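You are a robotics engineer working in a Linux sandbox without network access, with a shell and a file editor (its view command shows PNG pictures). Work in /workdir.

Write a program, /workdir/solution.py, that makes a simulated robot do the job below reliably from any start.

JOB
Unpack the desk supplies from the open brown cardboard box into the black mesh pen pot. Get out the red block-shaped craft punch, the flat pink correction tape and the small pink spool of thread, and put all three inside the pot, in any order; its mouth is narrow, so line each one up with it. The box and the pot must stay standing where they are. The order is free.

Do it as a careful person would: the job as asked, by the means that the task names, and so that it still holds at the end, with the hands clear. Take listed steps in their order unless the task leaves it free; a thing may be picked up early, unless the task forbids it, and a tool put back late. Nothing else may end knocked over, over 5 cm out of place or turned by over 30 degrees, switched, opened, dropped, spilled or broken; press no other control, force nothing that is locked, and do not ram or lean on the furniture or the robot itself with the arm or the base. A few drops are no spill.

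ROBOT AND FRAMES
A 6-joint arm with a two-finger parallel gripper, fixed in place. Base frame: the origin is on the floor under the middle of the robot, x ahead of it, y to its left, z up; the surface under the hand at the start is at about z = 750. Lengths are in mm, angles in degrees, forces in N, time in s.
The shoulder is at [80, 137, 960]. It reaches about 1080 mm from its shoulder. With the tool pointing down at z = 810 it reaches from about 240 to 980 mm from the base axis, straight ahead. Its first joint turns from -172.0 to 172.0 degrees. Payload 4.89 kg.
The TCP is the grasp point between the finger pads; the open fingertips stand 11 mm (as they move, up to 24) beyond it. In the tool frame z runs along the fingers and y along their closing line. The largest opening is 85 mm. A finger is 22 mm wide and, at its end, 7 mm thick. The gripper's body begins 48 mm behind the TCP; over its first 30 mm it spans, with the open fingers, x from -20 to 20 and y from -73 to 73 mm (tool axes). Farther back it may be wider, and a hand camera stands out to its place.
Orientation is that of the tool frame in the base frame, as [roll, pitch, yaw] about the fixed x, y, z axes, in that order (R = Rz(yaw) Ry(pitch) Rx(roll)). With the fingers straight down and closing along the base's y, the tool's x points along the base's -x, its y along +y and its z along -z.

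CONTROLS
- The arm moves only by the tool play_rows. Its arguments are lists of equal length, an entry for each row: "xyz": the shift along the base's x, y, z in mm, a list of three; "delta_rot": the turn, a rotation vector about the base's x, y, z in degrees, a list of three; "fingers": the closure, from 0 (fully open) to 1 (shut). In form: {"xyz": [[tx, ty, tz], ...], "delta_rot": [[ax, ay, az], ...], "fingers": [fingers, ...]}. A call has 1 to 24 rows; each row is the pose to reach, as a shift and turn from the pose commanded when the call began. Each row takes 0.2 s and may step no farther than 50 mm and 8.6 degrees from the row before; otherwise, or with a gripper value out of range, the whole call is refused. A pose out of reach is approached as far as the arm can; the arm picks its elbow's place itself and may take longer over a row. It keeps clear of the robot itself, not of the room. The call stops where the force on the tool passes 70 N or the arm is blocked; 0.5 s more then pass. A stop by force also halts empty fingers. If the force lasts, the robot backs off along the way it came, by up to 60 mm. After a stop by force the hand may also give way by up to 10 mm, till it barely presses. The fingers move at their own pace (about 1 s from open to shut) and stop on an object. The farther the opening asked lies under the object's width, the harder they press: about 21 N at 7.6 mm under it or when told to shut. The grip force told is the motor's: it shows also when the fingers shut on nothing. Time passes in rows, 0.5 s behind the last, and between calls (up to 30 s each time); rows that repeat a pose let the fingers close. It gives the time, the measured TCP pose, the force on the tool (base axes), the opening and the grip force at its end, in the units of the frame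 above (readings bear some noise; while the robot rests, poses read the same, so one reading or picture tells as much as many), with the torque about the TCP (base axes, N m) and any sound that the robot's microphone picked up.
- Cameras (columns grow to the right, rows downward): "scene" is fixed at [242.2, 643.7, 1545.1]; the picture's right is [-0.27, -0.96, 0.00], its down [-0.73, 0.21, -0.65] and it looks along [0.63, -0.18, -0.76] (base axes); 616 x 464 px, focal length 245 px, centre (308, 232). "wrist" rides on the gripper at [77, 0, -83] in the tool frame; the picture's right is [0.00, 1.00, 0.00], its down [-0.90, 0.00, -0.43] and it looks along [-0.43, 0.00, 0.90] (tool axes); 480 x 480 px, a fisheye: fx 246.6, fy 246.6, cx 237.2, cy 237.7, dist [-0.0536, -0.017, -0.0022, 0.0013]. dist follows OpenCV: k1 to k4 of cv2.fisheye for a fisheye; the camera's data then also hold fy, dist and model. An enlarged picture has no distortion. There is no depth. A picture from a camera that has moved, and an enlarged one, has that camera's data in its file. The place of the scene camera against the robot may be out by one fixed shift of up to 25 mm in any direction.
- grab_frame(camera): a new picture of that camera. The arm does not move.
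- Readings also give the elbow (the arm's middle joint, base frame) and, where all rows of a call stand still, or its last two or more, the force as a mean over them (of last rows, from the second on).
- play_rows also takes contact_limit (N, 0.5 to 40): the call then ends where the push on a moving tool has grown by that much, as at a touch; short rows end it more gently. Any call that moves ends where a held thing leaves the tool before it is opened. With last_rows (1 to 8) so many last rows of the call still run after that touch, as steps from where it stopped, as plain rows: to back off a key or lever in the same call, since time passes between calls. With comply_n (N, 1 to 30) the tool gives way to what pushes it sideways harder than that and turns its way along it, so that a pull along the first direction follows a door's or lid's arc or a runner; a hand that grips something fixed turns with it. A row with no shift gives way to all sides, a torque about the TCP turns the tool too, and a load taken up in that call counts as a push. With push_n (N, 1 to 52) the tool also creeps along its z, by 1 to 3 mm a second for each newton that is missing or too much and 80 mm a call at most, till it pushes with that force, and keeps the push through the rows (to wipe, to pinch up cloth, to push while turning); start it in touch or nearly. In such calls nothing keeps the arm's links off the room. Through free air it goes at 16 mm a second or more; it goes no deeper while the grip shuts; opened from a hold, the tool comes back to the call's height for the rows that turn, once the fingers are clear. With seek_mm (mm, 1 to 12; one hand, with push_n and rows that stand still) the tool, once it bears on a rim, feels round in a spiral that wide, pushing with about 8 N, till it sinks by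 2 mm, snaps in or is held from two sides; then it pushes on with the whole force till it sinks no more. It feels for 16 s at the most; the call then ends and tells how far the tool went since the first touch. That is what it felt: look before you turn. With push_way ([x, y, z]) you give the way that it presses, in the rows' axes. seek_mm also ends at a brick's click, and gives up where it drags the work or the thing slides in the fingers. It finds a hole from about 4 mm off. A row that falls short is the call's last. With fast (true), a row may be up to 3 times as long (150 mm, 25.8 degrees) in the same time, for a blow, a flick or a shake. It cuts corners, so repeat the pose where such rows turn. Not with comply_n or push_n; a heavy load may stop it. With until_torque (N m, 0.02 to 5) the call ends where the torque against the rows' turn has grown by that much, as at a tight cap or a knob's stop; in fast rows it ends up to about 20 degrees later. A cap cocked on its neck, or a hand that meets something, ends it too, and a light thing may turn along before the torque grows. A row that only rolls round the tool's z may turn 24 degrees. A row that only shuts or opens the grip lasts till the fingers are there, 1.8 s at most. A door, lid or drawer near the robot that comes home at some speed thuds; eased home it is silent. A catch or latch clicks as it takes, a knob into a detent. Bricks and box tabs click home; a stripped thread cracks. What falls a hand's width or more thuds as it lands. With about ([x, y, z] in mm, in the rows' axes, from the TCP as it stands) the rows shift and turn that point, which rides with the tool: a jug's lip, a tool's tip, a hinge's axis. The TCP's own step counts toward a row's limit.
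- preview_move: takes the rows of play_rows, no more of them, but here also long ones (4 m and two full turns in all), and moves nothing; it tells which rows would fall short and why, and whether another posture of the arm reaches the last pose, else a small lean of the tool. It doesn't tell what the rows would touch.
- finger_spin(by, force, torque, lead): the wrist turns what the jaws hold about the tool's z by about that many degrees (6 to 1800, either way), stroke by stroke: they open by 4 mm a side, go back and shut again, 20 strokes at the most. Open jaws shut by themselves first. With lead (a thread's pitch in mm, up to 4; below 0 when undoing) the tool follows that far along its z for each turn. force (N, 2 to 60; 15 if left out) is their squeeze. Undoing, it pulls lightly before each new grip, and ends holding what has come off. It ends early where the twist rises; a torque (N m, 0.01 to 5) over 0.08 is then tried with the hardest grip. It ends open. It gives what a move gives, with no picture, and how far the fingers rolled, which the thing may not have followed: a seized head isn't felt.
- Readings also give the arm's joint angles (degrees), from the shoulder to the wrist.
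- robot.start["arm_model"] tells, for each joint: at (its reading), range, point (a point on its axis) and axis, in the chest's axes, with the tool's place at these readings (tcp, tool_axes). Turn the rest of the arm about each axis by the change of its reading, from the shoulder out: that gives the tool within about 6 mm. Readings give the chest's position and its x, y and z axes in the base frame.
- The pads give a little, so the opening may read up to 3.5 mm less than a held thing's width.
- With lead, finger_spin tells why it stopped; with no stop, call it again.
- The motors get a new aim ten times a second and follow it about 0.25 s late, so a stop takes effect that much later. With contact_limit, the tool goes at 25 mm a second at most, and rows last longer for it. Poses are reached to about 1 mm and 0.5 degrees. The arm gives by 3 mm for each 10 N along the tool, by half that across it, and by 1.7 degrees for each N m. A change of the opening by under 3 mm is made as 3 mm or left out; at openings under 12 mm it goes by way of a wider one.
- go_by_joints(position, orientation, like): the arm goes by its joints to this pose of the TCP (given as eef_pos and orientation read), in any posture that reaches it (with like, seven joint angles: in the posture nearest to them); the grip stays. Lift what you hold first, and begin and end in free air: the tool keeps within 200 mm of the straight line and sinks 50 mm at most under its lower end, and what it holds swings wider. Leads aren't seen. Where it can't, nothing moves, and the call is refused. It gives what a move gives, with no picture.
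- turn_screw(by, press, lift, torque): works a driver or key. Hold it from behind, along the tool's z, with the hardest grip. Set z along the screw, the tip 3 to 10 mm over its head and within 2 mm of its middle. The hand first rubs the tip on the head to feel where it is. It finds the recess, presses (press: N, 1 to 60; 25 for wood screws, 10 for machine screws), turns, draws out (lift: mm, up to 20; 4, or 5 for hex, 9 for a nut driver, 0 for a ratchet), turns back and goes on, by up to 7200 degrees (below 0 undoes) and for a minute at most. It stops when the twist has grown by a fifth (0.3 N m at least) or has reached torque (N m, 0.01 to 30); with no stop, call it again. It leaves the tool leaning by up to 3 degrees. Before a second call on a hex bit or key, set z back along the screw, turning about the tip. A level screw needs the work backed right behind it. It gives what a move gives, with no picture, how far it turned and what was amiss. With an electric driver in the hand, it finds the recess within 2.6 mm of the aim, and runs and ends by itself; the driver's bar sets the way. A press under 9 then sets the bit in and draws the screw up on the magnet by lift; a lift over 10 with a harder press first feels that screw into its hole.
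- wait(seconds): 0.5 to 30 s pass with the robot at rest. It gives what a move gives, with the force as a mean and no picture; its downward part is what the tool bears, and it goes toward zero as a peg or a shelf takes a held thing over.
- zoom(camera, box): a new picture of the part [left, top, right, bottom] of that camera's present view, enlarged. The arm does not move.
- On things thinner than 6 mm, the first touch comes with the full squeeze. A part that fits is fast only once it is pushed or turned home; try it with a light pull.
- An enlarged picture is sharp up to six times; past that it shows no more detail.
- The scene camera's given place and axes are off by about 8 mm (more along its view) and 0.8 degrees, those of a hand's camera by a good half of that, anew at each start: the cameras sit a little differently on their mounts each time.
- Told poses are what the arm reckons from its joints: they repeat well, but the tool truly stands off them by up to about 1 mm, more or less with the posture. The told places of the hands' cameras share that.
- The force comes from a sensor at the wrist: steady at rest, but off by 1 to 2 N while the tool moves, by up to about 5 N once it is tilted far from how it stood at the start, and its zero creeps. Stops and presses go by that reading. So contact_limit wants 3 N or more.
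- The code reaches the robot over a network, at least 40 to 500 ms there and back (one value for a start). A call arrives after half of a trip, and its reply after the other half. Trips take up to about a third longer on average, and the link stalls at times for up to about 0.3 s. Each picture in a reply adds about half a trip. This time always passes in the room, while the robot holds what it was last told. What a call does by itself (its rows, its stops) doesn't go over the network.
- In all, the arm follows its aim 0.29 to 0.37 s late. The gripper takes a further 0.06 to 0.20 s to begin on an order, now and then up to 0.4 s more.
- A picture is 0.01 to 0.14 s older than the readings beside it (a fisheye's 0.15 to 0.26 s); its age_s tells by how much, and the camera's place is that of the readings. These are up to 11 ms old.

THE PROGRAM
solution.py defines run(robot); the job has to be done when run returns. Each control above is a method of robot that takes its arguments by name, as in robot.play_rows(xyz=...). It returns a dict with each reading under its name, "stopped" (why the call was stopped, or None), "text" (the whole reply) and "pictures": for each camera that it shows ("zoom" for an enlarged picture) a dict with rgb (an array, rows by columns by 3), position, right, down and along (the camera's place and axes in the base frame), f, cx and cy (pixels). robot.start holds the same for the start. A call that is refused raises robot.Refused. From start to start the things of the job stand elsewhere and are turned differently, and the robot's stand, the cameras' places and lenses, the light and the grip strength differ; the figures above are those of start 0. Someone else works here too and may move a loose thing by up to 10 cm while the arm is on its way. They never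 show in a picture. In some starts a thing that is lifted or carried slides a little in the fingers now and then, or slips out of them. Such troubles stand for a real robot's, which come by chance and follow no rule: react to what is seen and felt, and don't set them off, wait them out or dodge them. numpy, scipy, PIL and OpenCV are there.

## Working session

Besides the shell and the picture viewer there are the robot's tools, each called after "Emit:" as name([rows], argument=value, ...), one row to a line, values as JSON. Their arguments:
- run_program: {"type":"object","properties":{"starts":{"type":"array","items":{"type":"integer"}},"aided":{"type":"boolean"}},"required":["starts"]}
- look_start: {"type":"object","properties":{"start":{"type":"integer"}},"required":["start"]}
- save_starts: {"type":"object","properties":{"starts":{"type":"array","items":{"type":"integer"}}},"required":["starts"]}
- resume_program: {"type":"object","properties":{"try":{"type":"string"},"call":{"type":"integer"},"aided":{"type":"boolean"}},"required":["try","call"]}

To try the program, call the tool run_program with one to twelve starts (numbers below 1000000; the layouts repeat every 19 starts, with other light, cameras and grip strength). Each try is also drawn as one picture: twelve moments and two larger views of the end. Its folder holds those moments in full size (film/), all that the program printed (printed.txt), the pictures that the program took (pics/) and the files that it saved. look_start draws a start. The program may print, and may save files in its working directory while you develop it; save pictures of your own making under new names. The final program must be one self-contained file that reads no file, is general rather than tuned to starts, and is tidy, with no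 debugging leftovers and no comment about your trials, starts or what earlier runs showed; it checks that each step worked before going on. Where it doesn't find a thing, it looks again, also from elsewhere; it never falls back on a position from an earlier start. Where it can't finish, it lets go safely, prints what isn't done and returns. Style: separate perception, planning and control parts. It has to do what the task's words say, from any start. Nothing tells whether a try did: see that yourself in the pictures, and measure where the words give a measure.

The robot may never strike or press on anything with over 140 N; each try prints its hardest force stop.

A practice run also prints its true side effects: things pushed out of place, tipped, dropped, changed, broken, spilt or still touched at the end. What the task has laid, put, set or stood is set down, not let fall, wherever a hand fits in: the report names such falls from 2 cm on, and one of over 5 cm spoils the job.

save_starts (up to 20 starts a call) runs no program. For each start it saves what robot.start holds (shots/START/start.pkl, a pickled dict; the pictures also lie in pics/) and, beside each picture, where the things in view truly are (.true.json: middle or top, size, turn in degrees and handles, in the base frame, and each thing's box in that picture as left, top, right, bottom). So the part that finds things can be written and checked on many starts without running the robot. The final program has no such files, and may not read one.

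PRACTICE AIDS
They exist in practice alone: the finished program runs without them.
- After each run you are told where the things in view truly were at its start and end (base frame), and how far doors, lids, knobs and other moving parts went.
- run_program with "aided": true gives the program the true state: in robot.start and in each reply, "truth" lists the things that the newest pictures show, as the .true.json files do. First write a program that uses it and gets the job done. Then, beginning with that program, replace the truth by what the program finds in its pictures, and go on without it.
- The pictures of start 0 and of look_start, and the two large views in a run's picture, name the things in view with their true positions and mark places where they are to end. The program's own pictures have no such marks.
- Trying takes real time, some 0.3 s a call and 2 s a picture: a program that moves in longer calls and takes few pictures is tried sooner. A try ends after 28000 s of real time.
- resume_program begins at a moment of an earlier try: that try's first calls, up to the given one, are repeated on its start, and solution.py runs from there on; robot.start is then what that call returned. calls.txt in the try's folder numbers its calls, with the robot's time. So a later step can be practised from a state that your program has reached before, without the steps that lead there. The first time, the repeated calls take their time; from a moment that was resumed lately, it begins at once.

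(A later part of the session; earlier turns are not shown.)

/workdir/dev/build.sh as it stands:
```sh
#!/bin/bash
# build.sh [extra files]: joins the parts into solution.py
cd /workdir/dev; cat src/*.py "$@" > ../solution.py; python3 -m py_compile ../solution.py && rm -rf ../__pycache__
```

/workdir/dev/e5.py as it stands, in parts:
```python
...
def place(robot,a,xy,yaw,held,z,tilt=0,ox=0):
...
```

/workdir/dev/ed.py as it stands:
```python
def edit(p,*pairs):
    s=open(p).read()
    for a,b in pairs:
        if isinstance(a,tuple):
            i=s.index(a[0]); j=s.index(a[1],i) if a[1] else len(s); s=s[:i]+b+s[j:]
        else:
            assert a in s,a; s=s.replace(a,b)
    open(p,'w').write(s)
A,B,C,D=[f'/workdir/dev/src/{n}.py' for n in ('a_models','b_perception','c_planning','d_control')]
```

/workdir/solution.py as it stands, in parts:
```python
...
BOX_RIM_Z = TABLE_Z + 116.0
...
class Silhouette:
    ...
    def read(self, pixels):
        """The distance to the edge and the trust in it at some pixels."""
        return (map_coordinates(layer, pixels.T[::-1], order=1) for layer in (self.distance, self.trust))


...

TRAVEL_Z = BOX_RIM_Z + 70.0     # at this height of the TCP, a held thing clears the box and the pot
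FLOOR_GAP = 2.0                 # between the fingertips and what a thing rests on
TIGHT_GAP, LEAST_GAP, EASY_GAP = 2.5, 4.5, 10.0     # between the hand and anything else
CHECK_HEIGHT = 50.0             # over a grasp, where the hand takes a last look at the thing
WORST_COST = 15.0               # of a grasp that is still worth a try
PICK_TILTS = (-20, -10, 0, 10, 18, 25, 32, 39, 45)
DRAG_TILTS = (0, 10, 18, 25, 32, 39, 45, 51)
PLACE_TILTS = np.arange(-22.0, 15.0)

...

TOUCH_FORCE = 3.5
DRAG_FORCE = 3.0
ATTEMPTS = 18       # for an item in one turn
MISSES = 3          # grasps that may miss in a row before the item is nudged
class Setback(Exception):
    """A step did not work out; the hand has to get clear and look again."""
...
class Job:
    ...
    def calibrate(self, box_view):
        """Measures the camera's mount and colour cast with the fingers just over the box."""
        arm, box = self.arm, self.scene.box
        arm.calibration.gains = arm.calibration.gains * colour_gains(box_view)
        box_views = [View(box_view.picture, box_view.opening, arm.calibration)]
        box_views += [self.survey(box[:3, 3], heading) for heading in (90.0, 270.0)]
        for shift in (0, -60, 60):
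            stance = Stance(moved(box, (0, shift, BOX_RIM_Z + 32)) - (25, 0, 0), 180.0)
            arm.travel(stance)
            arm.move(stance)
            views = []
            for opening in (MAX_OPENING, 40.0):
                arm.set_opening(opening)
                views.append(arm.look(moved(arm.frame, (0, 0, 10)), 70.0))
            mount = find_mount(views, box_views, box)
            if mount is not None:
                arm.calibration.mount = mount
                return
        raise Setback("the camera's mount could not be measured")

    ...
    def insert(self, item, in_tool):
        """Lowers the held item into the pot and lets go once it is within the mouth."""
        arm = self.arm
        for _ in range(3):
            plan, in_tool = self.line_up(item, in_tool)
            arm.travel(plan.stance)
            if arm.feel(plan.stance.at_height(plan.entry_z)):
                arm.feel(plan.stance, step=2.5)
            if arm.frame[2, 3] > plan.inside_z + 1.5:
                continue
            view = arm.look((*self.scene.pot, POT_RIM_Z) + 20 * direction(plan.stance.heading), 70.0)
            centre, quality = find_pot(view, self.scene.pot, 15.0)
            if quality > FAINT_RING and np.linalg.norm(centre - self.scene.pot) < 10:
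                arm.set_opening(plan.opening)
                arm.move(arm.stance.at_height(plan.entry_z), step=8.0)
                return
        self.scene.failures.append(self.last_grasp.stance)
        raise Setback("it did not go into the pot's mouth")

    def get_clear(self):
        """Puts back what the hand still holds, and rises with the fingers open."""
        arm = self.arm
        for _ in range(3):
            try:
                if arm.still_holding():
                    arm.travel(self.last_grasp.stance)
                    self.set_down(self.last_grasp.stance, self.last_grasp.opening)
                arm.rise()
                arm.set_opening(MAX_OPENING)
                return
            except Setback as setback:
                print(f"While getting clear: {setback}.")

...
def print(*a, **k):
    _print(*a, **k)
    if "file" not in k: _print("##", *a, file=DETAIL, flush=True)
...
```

Emit:
resume_program(try="018_start38", call=337, aided=true)

```text
start 38: the program crashed; ended at 677 s after 0 calls; force stops 0; side effects: none; picture: runs/020_start38/film.png
truly, at the start (base frame, mm): correction tape middle [640.0, 110.0, 760.0], turned -90.0 degrees; pen pot middle [730.0, -64.0, 799.0], turned -145.0 degrees; craft punch middle [640.0, 200.0, 765.0], turned -90.0 degrees; thread spool middle [640.0, 285.0, 774.0], turned -90.0 degrees
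truly, at the end (base frame, mm): correction tape middle [680.0, 16.0, 766.0], turned -131.0 degrees; pen pot middle [738.0, -79.0, 799.0], turned -155.0 degrees; craft punch middle [730.0, -78.0, 779.0], turned -1.0 degrees; thread spool middle [640.0, 285.0, 774.0], turned -90.0 degrees; review notepad middle [879.0, -52.0, 752.0], turned -89.0 degrees; bead bracelet middle [860.0, 76.0, 755.0], turned -90.0 degrees; flower ruler middle [901.0, 24.0, 751.0], turned -89.0 degrees; chilli sticker sheet middle [889.0, -170.0, 750.0], its own corners [[798.0, -110.0, 750.0], [801.0, -233.0, 751.0], [979.0, -230.0, 750.0], [977.0, -107.0, 750.0]], 100% lying open; reading sticker middle [868.0, 144.0, 750.0], turned -90.0 degrees; sachets stock box middle [640.0, 201.0, 808.0], turned 0.0 degrees; bouquet sticker middle [926.0, 84.0, 750.0], turned -90.0 degrees; dark rose sticker middle [979.0, -15.0, 750.0], turned -90.0 degrees; cushion sticker middle [985.0, -62.0, 750.0], turned -90.0 degrees; library card sticker middle [927.0, 139.0, 750.0], turned -90.0 degrees; tube cap middle [921.0, -225.0, 764.0], turned 87.0 degrees; blossom note pack middle [867.0, 219.0, 751.0], turned -90.0 degrees
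truly, parts that move: punch button slides from 0 (shut) to 6 (open) mm: -0 at the start, -0 to -0 on the way, -0 at the end; ink pad lid turns from 0 (shut) to 180 (open) degrees: 180 at the start, 180 to 180 on the way, 180 at the end; stapler arm turns from 0 (shut) to 9 (open) degrees: -0 at the start, -0 to -0 on the way, -0 at the end
Traceback (most recent call last):
  File "solution.py", line 1477, in run
    spy = Spy(robot); spy.job = Job(spy); t0 = time.time()
                                ~~~^^^^^
  File "solution.py", line 1090, in __init__
    self.arm, self.scene = Arm(robot), Scene()
                           ~~~^^^^^^^
  File "solution.py", line 986, in __init__
    self.lens = robot.start["pictures"]["wrist"]
                ~~~~~~~~~~~~~~~~~~~~~~~^^^^^^^^^
KeyError: 'wrist'
```

Emit:
resume_program(try="018_start38", call=336, aided=true)

```text
start 38: the program ran to its end; ended at 1070 s after 212 calls; force stops 0; side effects: none; picture: runs/021_start38/film.png
truly, at the start (base frame, mm): correction tape middle [640.0, 110.0, 760.0], turned -90.0 degrees; pen pot middle [730.0, -64.0, 799.0], turned -145.0 degrees; craft punch middle [640.0, 200.0, 765.0], turned -90.0 degrees; thread spool middle [640.0, 285.0, 774.0], turned -90.0 degrees
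truly, at the end (base frame, mm): correction tape middle [741.0, -81.0, 798.0], turned 58.0 degrees; pen pot middle [738.0, -79.0, 799.0], turned -155.0 degrees; craft punch middle [730.0, -78.0, 779.0], turned -2.0 degrees; thread spool middle [732.0, -70.0, 817.0], turned 160.0 degrees; review notepad middle [879.0, -52.0, 752.0], turned -89.0 degrees; bead bracelet middle [860.0, 76.0, 755.0], turned -90.0 degrees; flower ruler middle [901.0, 24.0, 751.0], turned -89.0 degrees; chilli sticker sheet middle [889.0, -170.0, 750.0], its own corners [[798.0, -110.0, 750.0], [801.0, -233.0, 751.0], [979.0, -230.0, 750.0], [977.0, -107.0, 750.0]], 100% lying open; reading sticker middle [868.0, 144.0, 750.0], turned -90.0 degrees; bouquet sticker middle [926.0, 84.0, 750.0], turned -90.0 degrees; sachets stock box middle [640.0, 201.0, 808.0], turned 0.0 degrees; dark rose sticker middle [979.0, -15.0, 750.0], turned -90.0 degrees; cushion sticker middle [985.0, -62.0, 750.0], turned -90.0 degrees; library card sticker middle [927.0, 139.0, 750.0], turned -90.0 degrees; tube cap middle [921.0, -225.0, 764.0], turned 87.0 degrees; blossom note pack middle [867.0, 219.0, 751.0], turned -90.0 degrees
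truly, parts that move: punch button slides from 0 (shut) to 6 (open) mm: -0 at the start, -0 to -0 on the way, -0 at the end; ink pad lid turns from 0 (shut) to 180 (open) degrees: 180 at the start, 180 to 180 on the way, 180 at the end; stapler arm turns from 0 (shut) to 9 (open) degrees: -0 at the start, -0 to -0 on the way, -0 at the end
All three things are in the pot.
calls 212 t 1069.7 real 567
```

```bash
cd /workdir/dev && cat > e1.py <<'EOF'
from ed import *
edit(D, ('''        for _ in range(3):
            plan, in_tool = self.line_up''', '''        for slack in (1.5, 1.5, 8.0):
            plan, in_tool = self.line_up'''),
("plan.inside_z + 1.5", "plan.inside_z + slack"),
('''        raise Setback("the camera's mount could not be measured")''', '''        print("The camera's mount could not be measured; going on with its given place.")'''),
('''            except Setback as setback:
                print(f"While getting clear''', '''            except (Setback, arm.robot.Refused) as setback:
                print(f"While getting clear'''),
('''TOUCH_FORCE = 3.5
DRAG_FORCE = 3.0
''', '''TOUCH_FORCE = 3.5   # N, that ends a careful move
DRAG_FORCE = 3.0    # N, with which the fingertips bear on a thing to draw it along
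'''))
edit(C, (('''TRAVEL_Z = ''', '''PICK_TILTS'''), '''TRAVEL_Z = BOX_RIM_Z + 70.0     # at this height of the TCP, a held thing clears the box and the pot
CHECK_HEIGHT = 50.0             # over a grasp, where the hand takes a last look at the thing
FLOOR_GAP = 2.0                 # between the fingertips and what a thing rests on
EASY_GAP = 10.0                 # between the hand and anything else, where there is room
LEAST_GAP = 4.5                 # likewise, the least for a new grasp
TIGHT_GAP = 2.5                 # and the least for a drag or a grasp that is being corrected
WORST_COST = 15.0               # of a grasp that is still worth a try
'''))
EOF
python3 e1.py; ./build.sh; cd ..; (python3 -m pyflakes solution.py || true) 2>&1 | head; awk 'length>120{print FILENAME": "FNR": "length}' solution.py; python3 - <<'EOF'
import ast,re
s=open('/workdir/solution.py').read(); t=ast.parse(s)
names=set()
for n in ast.walk(t):
    if isinstance(n,(ast.FunctionDef,ast.ClassDef)): names.add(n.name)
    if isinstance(n,ast.Name) and isinstance(n.ctx,ast.Store): names.add(n.id)
    if isinstance(n,ast.Attribute) and isinstance(n.ctx,ast.Store): names.add(n.attr)
    if isinstance(n,ast.alias): names.add(n.asname or n.name)
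    if isinstance(n,ast.arg): names.add(n.arg)
print('used once:',[k for k in names if len(re.findall(r'\b'+re.escape(k)+r'\b',s))<2])
EOF
grep -n "open(\|pickle\|truth\|import " solution.py; wc -l solution.py; sed -n '/^def crampedness/,/^class Insertion/p' solution.py
```

```text
python3.13: No module named pyflakes
solution.py: 540: 122
used once: ['__post_init__']
7:from dataclasses import dataclass, field, replace
8:from functools import lru_cache
9:from itertools import islice, product
11:import cv2
12:import numpy as np
13:from scipy.ndimage import map_coordinates
14:from scipy.signal import fftconvolve
15:from scipy.spatial import ConvexHull
16:from scipy.spatial.transform import Rotation
1423 solution.py
def crampedness(scene, item, place):
    """How hard the item is to get at in a pose. On the table it should stay in line with the box, off the edge."""
    grasp = plan_grasp(scene, item, place)
    body, local = moved(place, item.points), moved(np.linalg.inv(scene.box), place[:3, 3])
    if in_box(scene.box, place[:3, 3]):
        cost = np.linalg.norm(local[:2] / BOX_HALF) * 10
    else:
        cost = 10 - min(scene.box_gap(body), scene.pot_gap(body), 100) / 10 + (local[0] / 30) ** 2
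    cost += 5 * sum(np.linalg.norm(point - place[:3, 3]) < 15 for point in scene.dead_ends)
    return cost - min(scene.neighbour_gap(body, item), 30) / 6 + (grasp.cost if grasp else 15)


def drag_ways(scene, item, place):
    """Free ways along which the item can be drawn, the most useful first.

    What rolls, or is to topple off its edge, is best drawn across its length.
    """
    body = moved(place, wire_points(item.parts))
    present_gap, ways = scene.body_gap(body, item, place[:3, 3]), []
    for angle, length in product(range(0, 360, 15), (25.0, 45.0, 65.0, 85.0)):
        way = length * direction(heading_of(place[:, int(item.stands(place))]) + angle)
        swept = np.vstack([body + share * way for share in np.linspace(0.12, 1, 8)])
        if scene.body_gap(swept, item, place[:3, 3]) > min(0.0, present_gap) - 2:
            lengthwise = (6 * item.rolls(place) + 15 * item.on_edge(place)) * abs(direction(angle)[0])
            ways.append((crampedness(scene, item, pose(way) @ place) + length / 50 + lengthwise, way))
    return [way for _, way in sorted(ways, key=lambda option: option[0])]


def plan_drag(scene, item, place):
    """Where the shut fingers touch the item's top to draw it to a freer place, and their way; or None.

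    What rolls is touched behind its top, since the fingers gain on it.
    """
    rolls = item.rolls(place)
    top = np.array([*place[:2, 3], moved(place, item.points)[:, 2].max() - rolls * item.waist / 2])
    touches = []
    for heading, tilt, back in product(range(0, 360, 8), DRAG_TILTS, (-10, -5, 0, 4, 8, 12)):
        lowest_edge, offset = np.array([-10.0 * np.sign(tilt), 0, fingertip_z(0)]), -back * direction(heading)
        start = Stance.placing(lowest_edge, top + offset, heading, tilt)
        gap = scene.hand_gap(start, 0, item) if rolls or back >= 0 else 0.0
        if gap >= TIGHT_GAP:
            cost = scene.stance_cost(start, gap) + abs(back) / 8 + tilt / 30 + abs(start.heading - 180) / 500
            touches.append((cost, offset, start))
    for way in drag_ways(scene, item, place)[:20]:
        touches.sort(key=lambda touch: touch[0] + rolls * 0.6 * (touch[1] @ way) / np.linalg.norm(way))
        for *_, start in touches[:40]:
            if all(scene.hand_gap(start.shifted(share * way), 0, item) >= TIGHT_GAP for share in (1.0, 0.5)):
                return start, way
    return None


@dataclass
class Insertion:
```

```bash
cd /workdir; awk 'length>120{print FILENAME": "FNR": "length}' dev/src/*.py; grep -n "cv2.remap(np.log" -B8 -A8 dev/src/b_perception.py; cat dev/build.sh
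```

```text
dev/src/b_perception.py: 340: 122
332-
333-def ring_response(view, known, middle, half, step, z, radii):
334-    """For each centre on a grid round middle, how well edges in the picture follow rings at the level z."""
335-    margin = int(np.ceil((max(radii) + 3) / step))
336-    offsets = np.arange(-int(half / step) - margin, int(half / step) + margin + 1) * step
337-    x, y = np.meshgrid(middle[0] + offsets, middle[1] + offsets, indexing="ij")
338-    in_camera = moved(view.inverse, np.stack([x.ravel(), y.ravel(), np.full(x.size, z)], axis=1))
339-    pixels = view.pixels(in_camera).reshape(*x.shape, 2).astype(np.float32)
340:    shade = cv2.remap(np.log(view.rgb.mean(axis=2) + 15), pixels, None, cv2.INTER_LINEAR, borderMode=cv2.BORDER_REPLICATE)
341-    seen = cv2.remap(grown(known, -2).astype(np.float32), pixels, None, cv2.INTER_NEAREST)
342-    slope_x, slope_y = np.gradient(cv2.GaussianBlur(shade, (0, 0), 0.7), step)
343-    slope = slope_x + 1j * slope_y
344-    edges = seen * slope ** 2 / (np.abs(slope) ** 2 + 0.03 ** 2)
345-    span = np.arange(-margin, margin + 1) * step
346-    spoke = span[:, None] + 1j * span[None, :]
347-    ring = sum(np.exp(-0.5 * ((np.abs(spoke) - radius) / (0.8 * step)) ** 2) for radius in radii)
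348-    ring /= ring.sum()
#!/bin/bash
# build.sh [extra files]: joins the parts into solution.py
cd /workdir/dev; cat src/*.py "$@" > ../solution.py; python3 -m py_compile ../solution.py && rm -rf ../__pycache__
```

```bash
cd /workdir/dev; python3 - <<'E'
p='src/b_perception.py'
s=open(p).read()
old='''    shade = cv2.remap(np.log(view.rgb.mean(axis=2) + 15), pixels, None, cv2.INTER_LINEAR, borderMode=cv2.BORDER_REPLICATE)
'''
new='''    brightness = np.log(view.rgb.mean(axis=2) + 15)
    shade = cv2.remap(brightness, pixels, None, cv2.INTER_LINEAR, borderMode=cv2.BORDER_REPLICATE)
'''
assert old in s
open(p,'w').write(s.replace(old,new))
E
./build.sh; cd ..; wc -l solution.py; md5sum solution.py; sed -n 1,330p solution.py
```

```text
1424 solution.py
0c4a2c56115a38dd1e94f85b8b246e4a  solution.py
"""Unpack a craft punch, a correction tape and a thread spool from a box into a pen pot.

The file has four parts: models (sizes and shapes), perception (the wrist camera),
planning (grasps and insertions that keep clear of things) and control (the robot and the job).
Lengths are in mm, angles in degrees and poses are 4 x 4 matrices in the base frame.
"""
from dataclasses import dataclass, field, replace
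from functools import lru_cache
from itertools import islice, product

import cv2
import numpy as np
from scipy.ndimage import map_coordinates
from scipy.signal import fftconvolve
from scipy.spatial import ConvexHull
from scipy.spatial.transform import Rotation

# ======================================================================================
# Models
# ======================================================================================

TABLE_Z = 750.0
BOX_HALF = np.array([95.5, 155.5])
BOX_WALL = 3.0
BOX_FLOOR_Z = TABLE_Z + BOX_WALL
BOX_RIM_Z = TABLE_Z + 116.0
POT_INNER, POT_OUTER = 37.0, 41.0
POT_FLOOR_Z = TABLE_Z + 4.0
POT_RIM_Z = TABLE_Z + 98.0
MAX_OPENING = 85.0
PINCH_DEPTH = 7.0       # a thing is pinched this far behind the fingertips


def pose(position=(0, 0, 0), rotation=None):
    matrix = np.eye(4)
    matrix[:3, 3] = position
    if rotation is not None:
        matrix[:3, :3] = rotation
    return matrix


def turn(axis, angle):
    """The rotation matrix about the axis 'x', 'y' or 'z'."""
    c, s = np.cos(np.radians(angle)), np.sin(np.radians(angle))
    i, j = {"x": (1, 2), "y": (2, 0), "z": (0, 1)}[axis]
    matrix = np.eye(3)
    matrix[[i, i, j, j], [i, j, i, j]] = c, -s, s, c
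    return matrix


def small_motion(values):
    """The pose made of a shift and a rotation vector."""
    return pose(values[:3], cv2.Rodrigues(np.radians(values[3:6]))[0])


def moved(frame, points):
    return np.asarray(points, float) @ frame[:3, :3].T + frame[:3, 3]


def heading_of(vector):
    return float(np.degrees(np.arctan2(vector[1], vector[0])))


def direction(heading):
    return np.array([np.cos(np.radians(heading)), np.sin(np.radians(heading)), 0.0])


def block(xs, ys, zs):
    return np.array(list(product(xs, ys, zs)), float)


def prism(outline, levels):
    return np.array([(x, y, z) for x, y in outline for z in levels], float)


def circle(radius, count=24):
    return [radius * direction(a)[:2] for a in np.arange(count) * 360 / count]


def rounded_block(centre, size, radius):
    rays = np.array([d for d in product((0, 1), repeat=3) if any(d)], float)
    corner = np.array(size) / 2 - radius + radius * rays / np.linalg.norm(rays, axis=1)[:, None]
    return np.vstack([centre + corner * signs for signs in product((1, -1), repeat=3)])


def rod(radius, start, end):
    """A cylinder along x."""
    return prism(circle(radius), (start, end))[:, [2, 0, 1]]


CAMERA_IN_TOOL = pose((77.0, 0.0, -82.8), turn("y", -25.49) @ turn("z", 90))


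def fingertip_z(opening):
    """How far the fingertips stand beyond the TCP; they swing on an arc as they close."""
    return np.sqrt(57.5 ** 2 - (opening / 2 - 5.7) ** 2) - 33.0


def pad_parts(opening):
    tip = fingertip_z(opening)
    return [block((-10.7, 10.7), side * (opening / 2 + np.array([0.2, 7.0])), (tip - 37.5, tip - 1.3))
            for side in (1, -1)]


def finger_parts(opening):
    """The finger backs, the linkages and the palm as convex parts in the tool frame."""
    half, tip = opening / 2, fingertip_z(opening)
    swing = np.radians(32.8) - np.arcsin((half - 5.7) / 57.5)
    knee_y, knee_z = 30.6 + 31.7 * np.cos(swing), -84.0 + 31.7 * np.sin(swing)
    profiles = (
        (8.0, [(half + 7, tip - 3), (half + 12, tip - 7), (half + 14, tip - 20),
               (half + 14, tip - 45), (half + 7, tip - 45)]),
        (19.5, [(half + 1, tip - 43), (half + 7, tip - 38), (half + 13, tip - 43), (22, -80), (6, -78)]),
        (14.0, [(half + 12, tip - 38), (half + 31, tip - 47), (knee_y + 8, knee_z + 2),
                (knee_y + 6, knee_z - 7), (30, -95), (half + 7, tip - 50)]))
    parts = [np.array([(x, side * y, z) for y, z in profile for x in (-depth, depth)])
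             for depth, profile in profiles for side in (1, -1)]
    return parts + [block((-30, 30), (-19, 19), (-100, -70)), prism(circle(38, 12), (-140, -90))]


# The camera, its stalk, the block opposite to it and the last link of the wrist.
WRIST_PARTS = [block((63, 103), (-15, 15), (-116, -76)), block((37, 70), (-12, 12), (-125, -95)),
               block((-62, -40), (-25, 25), (-118, -78)), prism(circle(45, 12), (-300, -135))]


@dataclass(frozen=True, eq=False)
class Item:
    """A thing to unpack. Its x axis is the long one; it is best gripped across its y axis."""
    name: str
    colour: str
    parts: tuple            # convex parts, each a set of points
    size: tuple             # of the body that the fingers take, centred on the origin
    rests: tuple            # for each way to lie: the rotation, the turns to try and how rare it is
    grips: tuple            # the axes along which the fingers may close on it, best first
    sink: float             # how far under its middle the fingertips should reach
    slope: float            # the best slope of its long axis in the pot's mouth
    leeway: float           # and how far it may lie off that
    height: float           # what it adds to the pile in the pot
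    waist: float = 0.0      # by how much the grip may be narrower than the body
    round: bool = False
    points: np.ndarray = field(init=False)

    def __post_init__(self):
        object.__setattr__(self, "points", np.vstack(self.parts))

    def stands(self, place):
        """Whether it stands on one end."""
        return abs(place[2, 0]) > 0.7

    def rolls(self, place):
        return self.round and not self.stands(place)

    def on_edge(self, place):
        """Whether a flat thing is balanced on its narrow side."""
        return self.size[2] < self.size[1] / 2 and abs(place[2, 1]) > 0.7


FLAT, FLIPPED = np.eye(3), turn("x", 180)
HALVES, QUARTERS, EIGHTHS = range(0, 360, 180), range(0, 360, 90), range(0, 360, 45)

PUNCH = Item(
    "craft punch", "red",
    (rounded_block((0, 0, -8.5), (49.5, 33.5, 8), 3.0), rounded_block((0, 0, 4.5), (49.5, 33.5, 16), 4.5),
     rounded_block((-2, 0, 17), (35, 24.5, 16), 4.0)),
    size=(50, 34, 25),
    rests=((FLAT, QUARTERS, 0), (FLIPPED, QUARTERS, 0.06), (turn("x", 90), QUARTERS, 0.06),
           (turn("x", -90), QUARTERS, 0.06), (turn("y", 90), EIGHTHS, 0.06)),
    grips=(1, 0), sink=-1.0, slope=0.0, leeway=15.0, height=38.0)

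TAPE_OUTLINE = np.array([(-37, 2), (-35.7, 8.5), (-32, 14), (-26, 17.2), (-19, 18.3), (-1, 18.3), (13, 17.3),
                         (21, 15), (25, 9.5), (26.3, 2), (25, -5), (20.5, -11), (13, -15), (-1, -17.4),
                         (-16, -17.6), (-26, -14.7), (-33.5, -8)])
TAPE = Item(
    "correction tape", "pink",
    (np.vstack([prism(TAPE_OUTLINE, (-5, 5)), prism(0.94 * TAPE_OUTLINE, (-7, 7))]),
     prism([(21, 9), (36.5, 6), (35, 0.5), (21, 3)], (-3, 3)),
     prism([(17, 20), (34, 14), (37.3, 3.5), (15, 12)], (0, 4.5))),
    size=(74, 35.5, 14),
    rests=((FLAT, HALVES, 0), (FLIPPED, HALVES, 0.02), (turn("x", 90), HALVES, 0.08), (turn("x", -90), HALVES, 0.08)),
    grips=(1,), sink=4.0, slope=32.0, leeway=6.0, height=18.0)

SPOOL = Item(
    "thread spool", "thread",
    (rod(14, -21.5, -18.5), rod(12.7, -18.5, 18.5), rod(14, 18.5, 21.5)),
    size=(43, 28, 28),
    rests=((turn("y", 90), (0,), 0), (FLAT, EIGHTHS[:4], 0)),
    grips=(1, 0), sink=9.0, slope=0.0, leeway=18.0, height=28.0, waist=11.0, round=True)

# The widest base goes in first; the tape then lies flat on it and the spool on the tape.
ITEMS = (PUNCH, TAPE, SPOOL)

BOX_SHAPE = block((-BOX_HALF[0], BOX_HALF[0]), (-BOX_HALF[1], BOX_HALF[1]), (TABLE_Z, BOX_RIM_Z))


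def box_pose(x, y, heading):
    return pose((x, y, 0), turn("z", heading))


def in_box(box, point, margin=0.0):
    return bool(np.all(np.abs(moved(np.linalg.inv(box), point)[:2]) < BOX_HALF + margin))


# ======================================================================================
# Perception
# ======================================================================================

CARDBOARD_HUE = np.array([1.0, 0.755, 0.49])
GOOD_FIT, POOR_FIT = 0.55, 0.25         # the share of an outline that lies on edges in the picture
GOOD_RING, FAINT_RING = 0.42, 0.2       # likewise for the pot's rim


def undistorted(picture, size=800):
    """A fisheye picture as a pinhole picture with the same axes, and the pixels that it fills."""
    x, y = (np.indices((size, size))[::-1] - (size - 1) / 2) / picture["f"]
    radius = np.hypot(x, y)
    angle = np.arctan(radius)
    bent = angle * np.polyval([*picture["dist"][::-1], 1.0], angle ** 2)
    u = picture["cx"] + picture["f"] * x * bent / radius
    v = picture["cy"] + picture["fy"] * y * bent / radius
    rgb = cv2.remap(picture["rgb"], u.astype(np.float32), v.astype(np.float32), cv2.INTER_CUBIC)
    rows, columns = picture["rgb"].shape[:2]
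    return rgb, (angle < 1.08) & (u > 1) & (v > 1) & (u < columns - 2) & (v < rows - 2)


def zoom_box(lens, in_camera, radius):
    """The part of the fisheye picture that shows a ball round a point of the camera frame."""
    distance, off_axis = np.linalg.norm(in_camera), max(np.hypot(*in_camera[:2]), 1e-6)
    angle = min(np.arctan2(off_axis, in_camera[2]), 0.75)
    bent = angle * np.polyval([*lens["dist"][::-1], 1.0], angle ** 2)
    centre = np.array([lens["cx"], lens["cy"]]) + lens["f"] * bent * in_camera[:2] / off_axis
    half = lens["f"] * np.clip(np.arctan(radius / distance), 0.17, max(0.3, 0.56 - 0.4 * angle))
    centre = np.clip(centre, half, np.array(lens["rgb"].shape[1::-1]) - half)
    return [int(value) for value in (*(centre - half), *(centre + half))]


def grown(mask, pixels):
    """The mask dilated by so many pixels, or eroded if they are negative."""
    disc = cv2.getStructuringElement(cv2.MORPH_ELLIPSE, (2 * abs(pixels) + 1,) * 2)
    return (cv2.dilate if pixels > 0 else cv2.erode)(mask.astype(np.uint8), disc) > 0


def trimmed(mask, strength):
    """The mask cut back to where its strength has half faded, which is the true place of a blurred edge."""
    strength = np.where(mask, strength, 0)
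    return strength > 0.5 * cv2.dilate(strength, np.ones((7, 7)))


def filled(mask):
    contours, _ = cv2.findContours(mask.astype(np.uint8), cv2.RETR_EXTERNAL, cv2.CHAIN_APPROX_SIMPLE)
    return cv2.drawContours(np.zeros(mask.shape, np.uint8), contours, -1, 1, cv2.FILLED) > 0


def blobs(mask):
    """The connected parts of a mask as (area, centroid, mask), the largest first."""
    count, labels, stats, centroids = cv2.connectedComponentsWithStats(mask.astype(np.uint8))
    for k in sorted(range(1, count), key=lambda k: -stats[k, cv2.CC_STAT_AREA]):
        yield stats[k, cv2.CC_STAT_AREA], centroids[k], labels == k


@dataclass
class Calibration:
    """How the wrist camera truly sits on its mount, and the gains that undo its colour cast."""
    mount: np.ndarray = field(default_factory=pose)
    gains: np.ndarray = field(default_factory=lambda: np.ones(3))


class View:
    """A picture of the wrist camera with its geometry and its colour classes."""

    def __init__(self, picture, opening, calibration):
        self.picture, self.opening, self.focal = picture, opening, picture["f"]
        if picture.get("model") == "fisheye":
            rgb, self.valid = undistorted(picture)
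            self.centre = (np.array(self.valid.shape) - 1) / 2
        else:
            rgb, self.valid = picture["rgb"], np.ones(picture["rgb"].shape[:2], bool)
            self.centre = np.array([picture["cx"], picture["cy"]])
        left, _, right = np.linalg.svd(np.column_stack([picture[k] for k in ("right", "down", "along")]))
        self.told = pose(picture["position"], left @ right)
        self.tool = self.told @ np.linalg.inv(CAMERA_IN_TOOL)
        self.pose = self.told @ calibration.mount
        self.inverse = np.linalg.inv(self.pose)
        self.rgb = cv2.GaussianBlur(rgb.astype(np.float32), (0, 0), 0.8) * calibration.gains.astype(np.float32)

        r, g, b = self.rgb.transpose(2, 0, 1)
        red, yellow = (r - g) / (r + 8), (g - b) / (r + 8)
        self.cardboard = (yellow > 0.16) & (red > 0.14) & (red < 0.5) & (r > 30)
        self.reddish = (red > 0.14) & (yellow < 0.16 + 0.1 * red) & (r > 35) & ~self.cardboard
        self.white = (np.abs(red) <= 0.14) & (np.abs(yellow) < 0.14) & (g > 115)
        self.colours = {"red": self.reddish & (red > 0.6),
                        "pink": self.reddish & (yellow < -0.02) & (red < 0.48),
                        "thread": self.white | (self.reddish & (red > 0.3) & (red < 0.6))}

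    def pixels(self, in_camera):
        return self.centre + self.focal * in_camera[:, :2] / np.maximum(in_camera[:, 2:], 5.0)

    def project(self, points):
        return self.pixels(moved(self.inverse, points))

    def on_level(self, pixels, z):
        """Where the rays of some pixels meet the level z."""
        flat = (np.asarray(pixels) - self.centre) / self.focal
        rays = flat @ self.pose[:3, :2].T + self.pose[:3, 2]
        return self.pose[:3, 3] + rays * (z - self.pose[2, 3]) / np.minimum(rays[..., 2:], -1e-3)

    def scale_at(self, point):
        """Pixels to the millimetre."""
        return self.focal / max(moved(self.inverse, point)[2], 20.0)

    def mask_of(self, parts, frame):
        mask = np.zeros(self.valid.shape, np.uint8)
        for part in parts:
            corners = np.clip(self.project(moved(frame, part)), -2e4, 2e4)
            cv2.fillConvexPoly(mask, cv2.convexHull(np.round(corners).astype(np.int32)), 1)
        return mask > 0

    def clear_of_hand(self):
        hand = self.mask_of(pad_parts(self.opening) + finger_parts(self.opening), self.tool)
        return self.valid & ~grown(hand, int(self.focal / 70))

    def crisp_cardboard(self):
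        return trimmed(self.cardboard, self.rgb[..., 0] - self.rgb[..., 2])

    def through_opening(self, box):
        """The pixels that look into the box."""
        if self.pose[2, 3] < BOX_RIM_Z:
            return np.ones_like(self.valid)
        at_rim = self.on_level(np.indices(self.valid.shape)[::-1].transpose(1, 2, 0), BOX_RIM_Z)
        return np.all(np.abs(moved(np.linalg.inv(box), at_rim)[..., :2]) < BOX_HALF - BOX_WALL, axis=-1)
```

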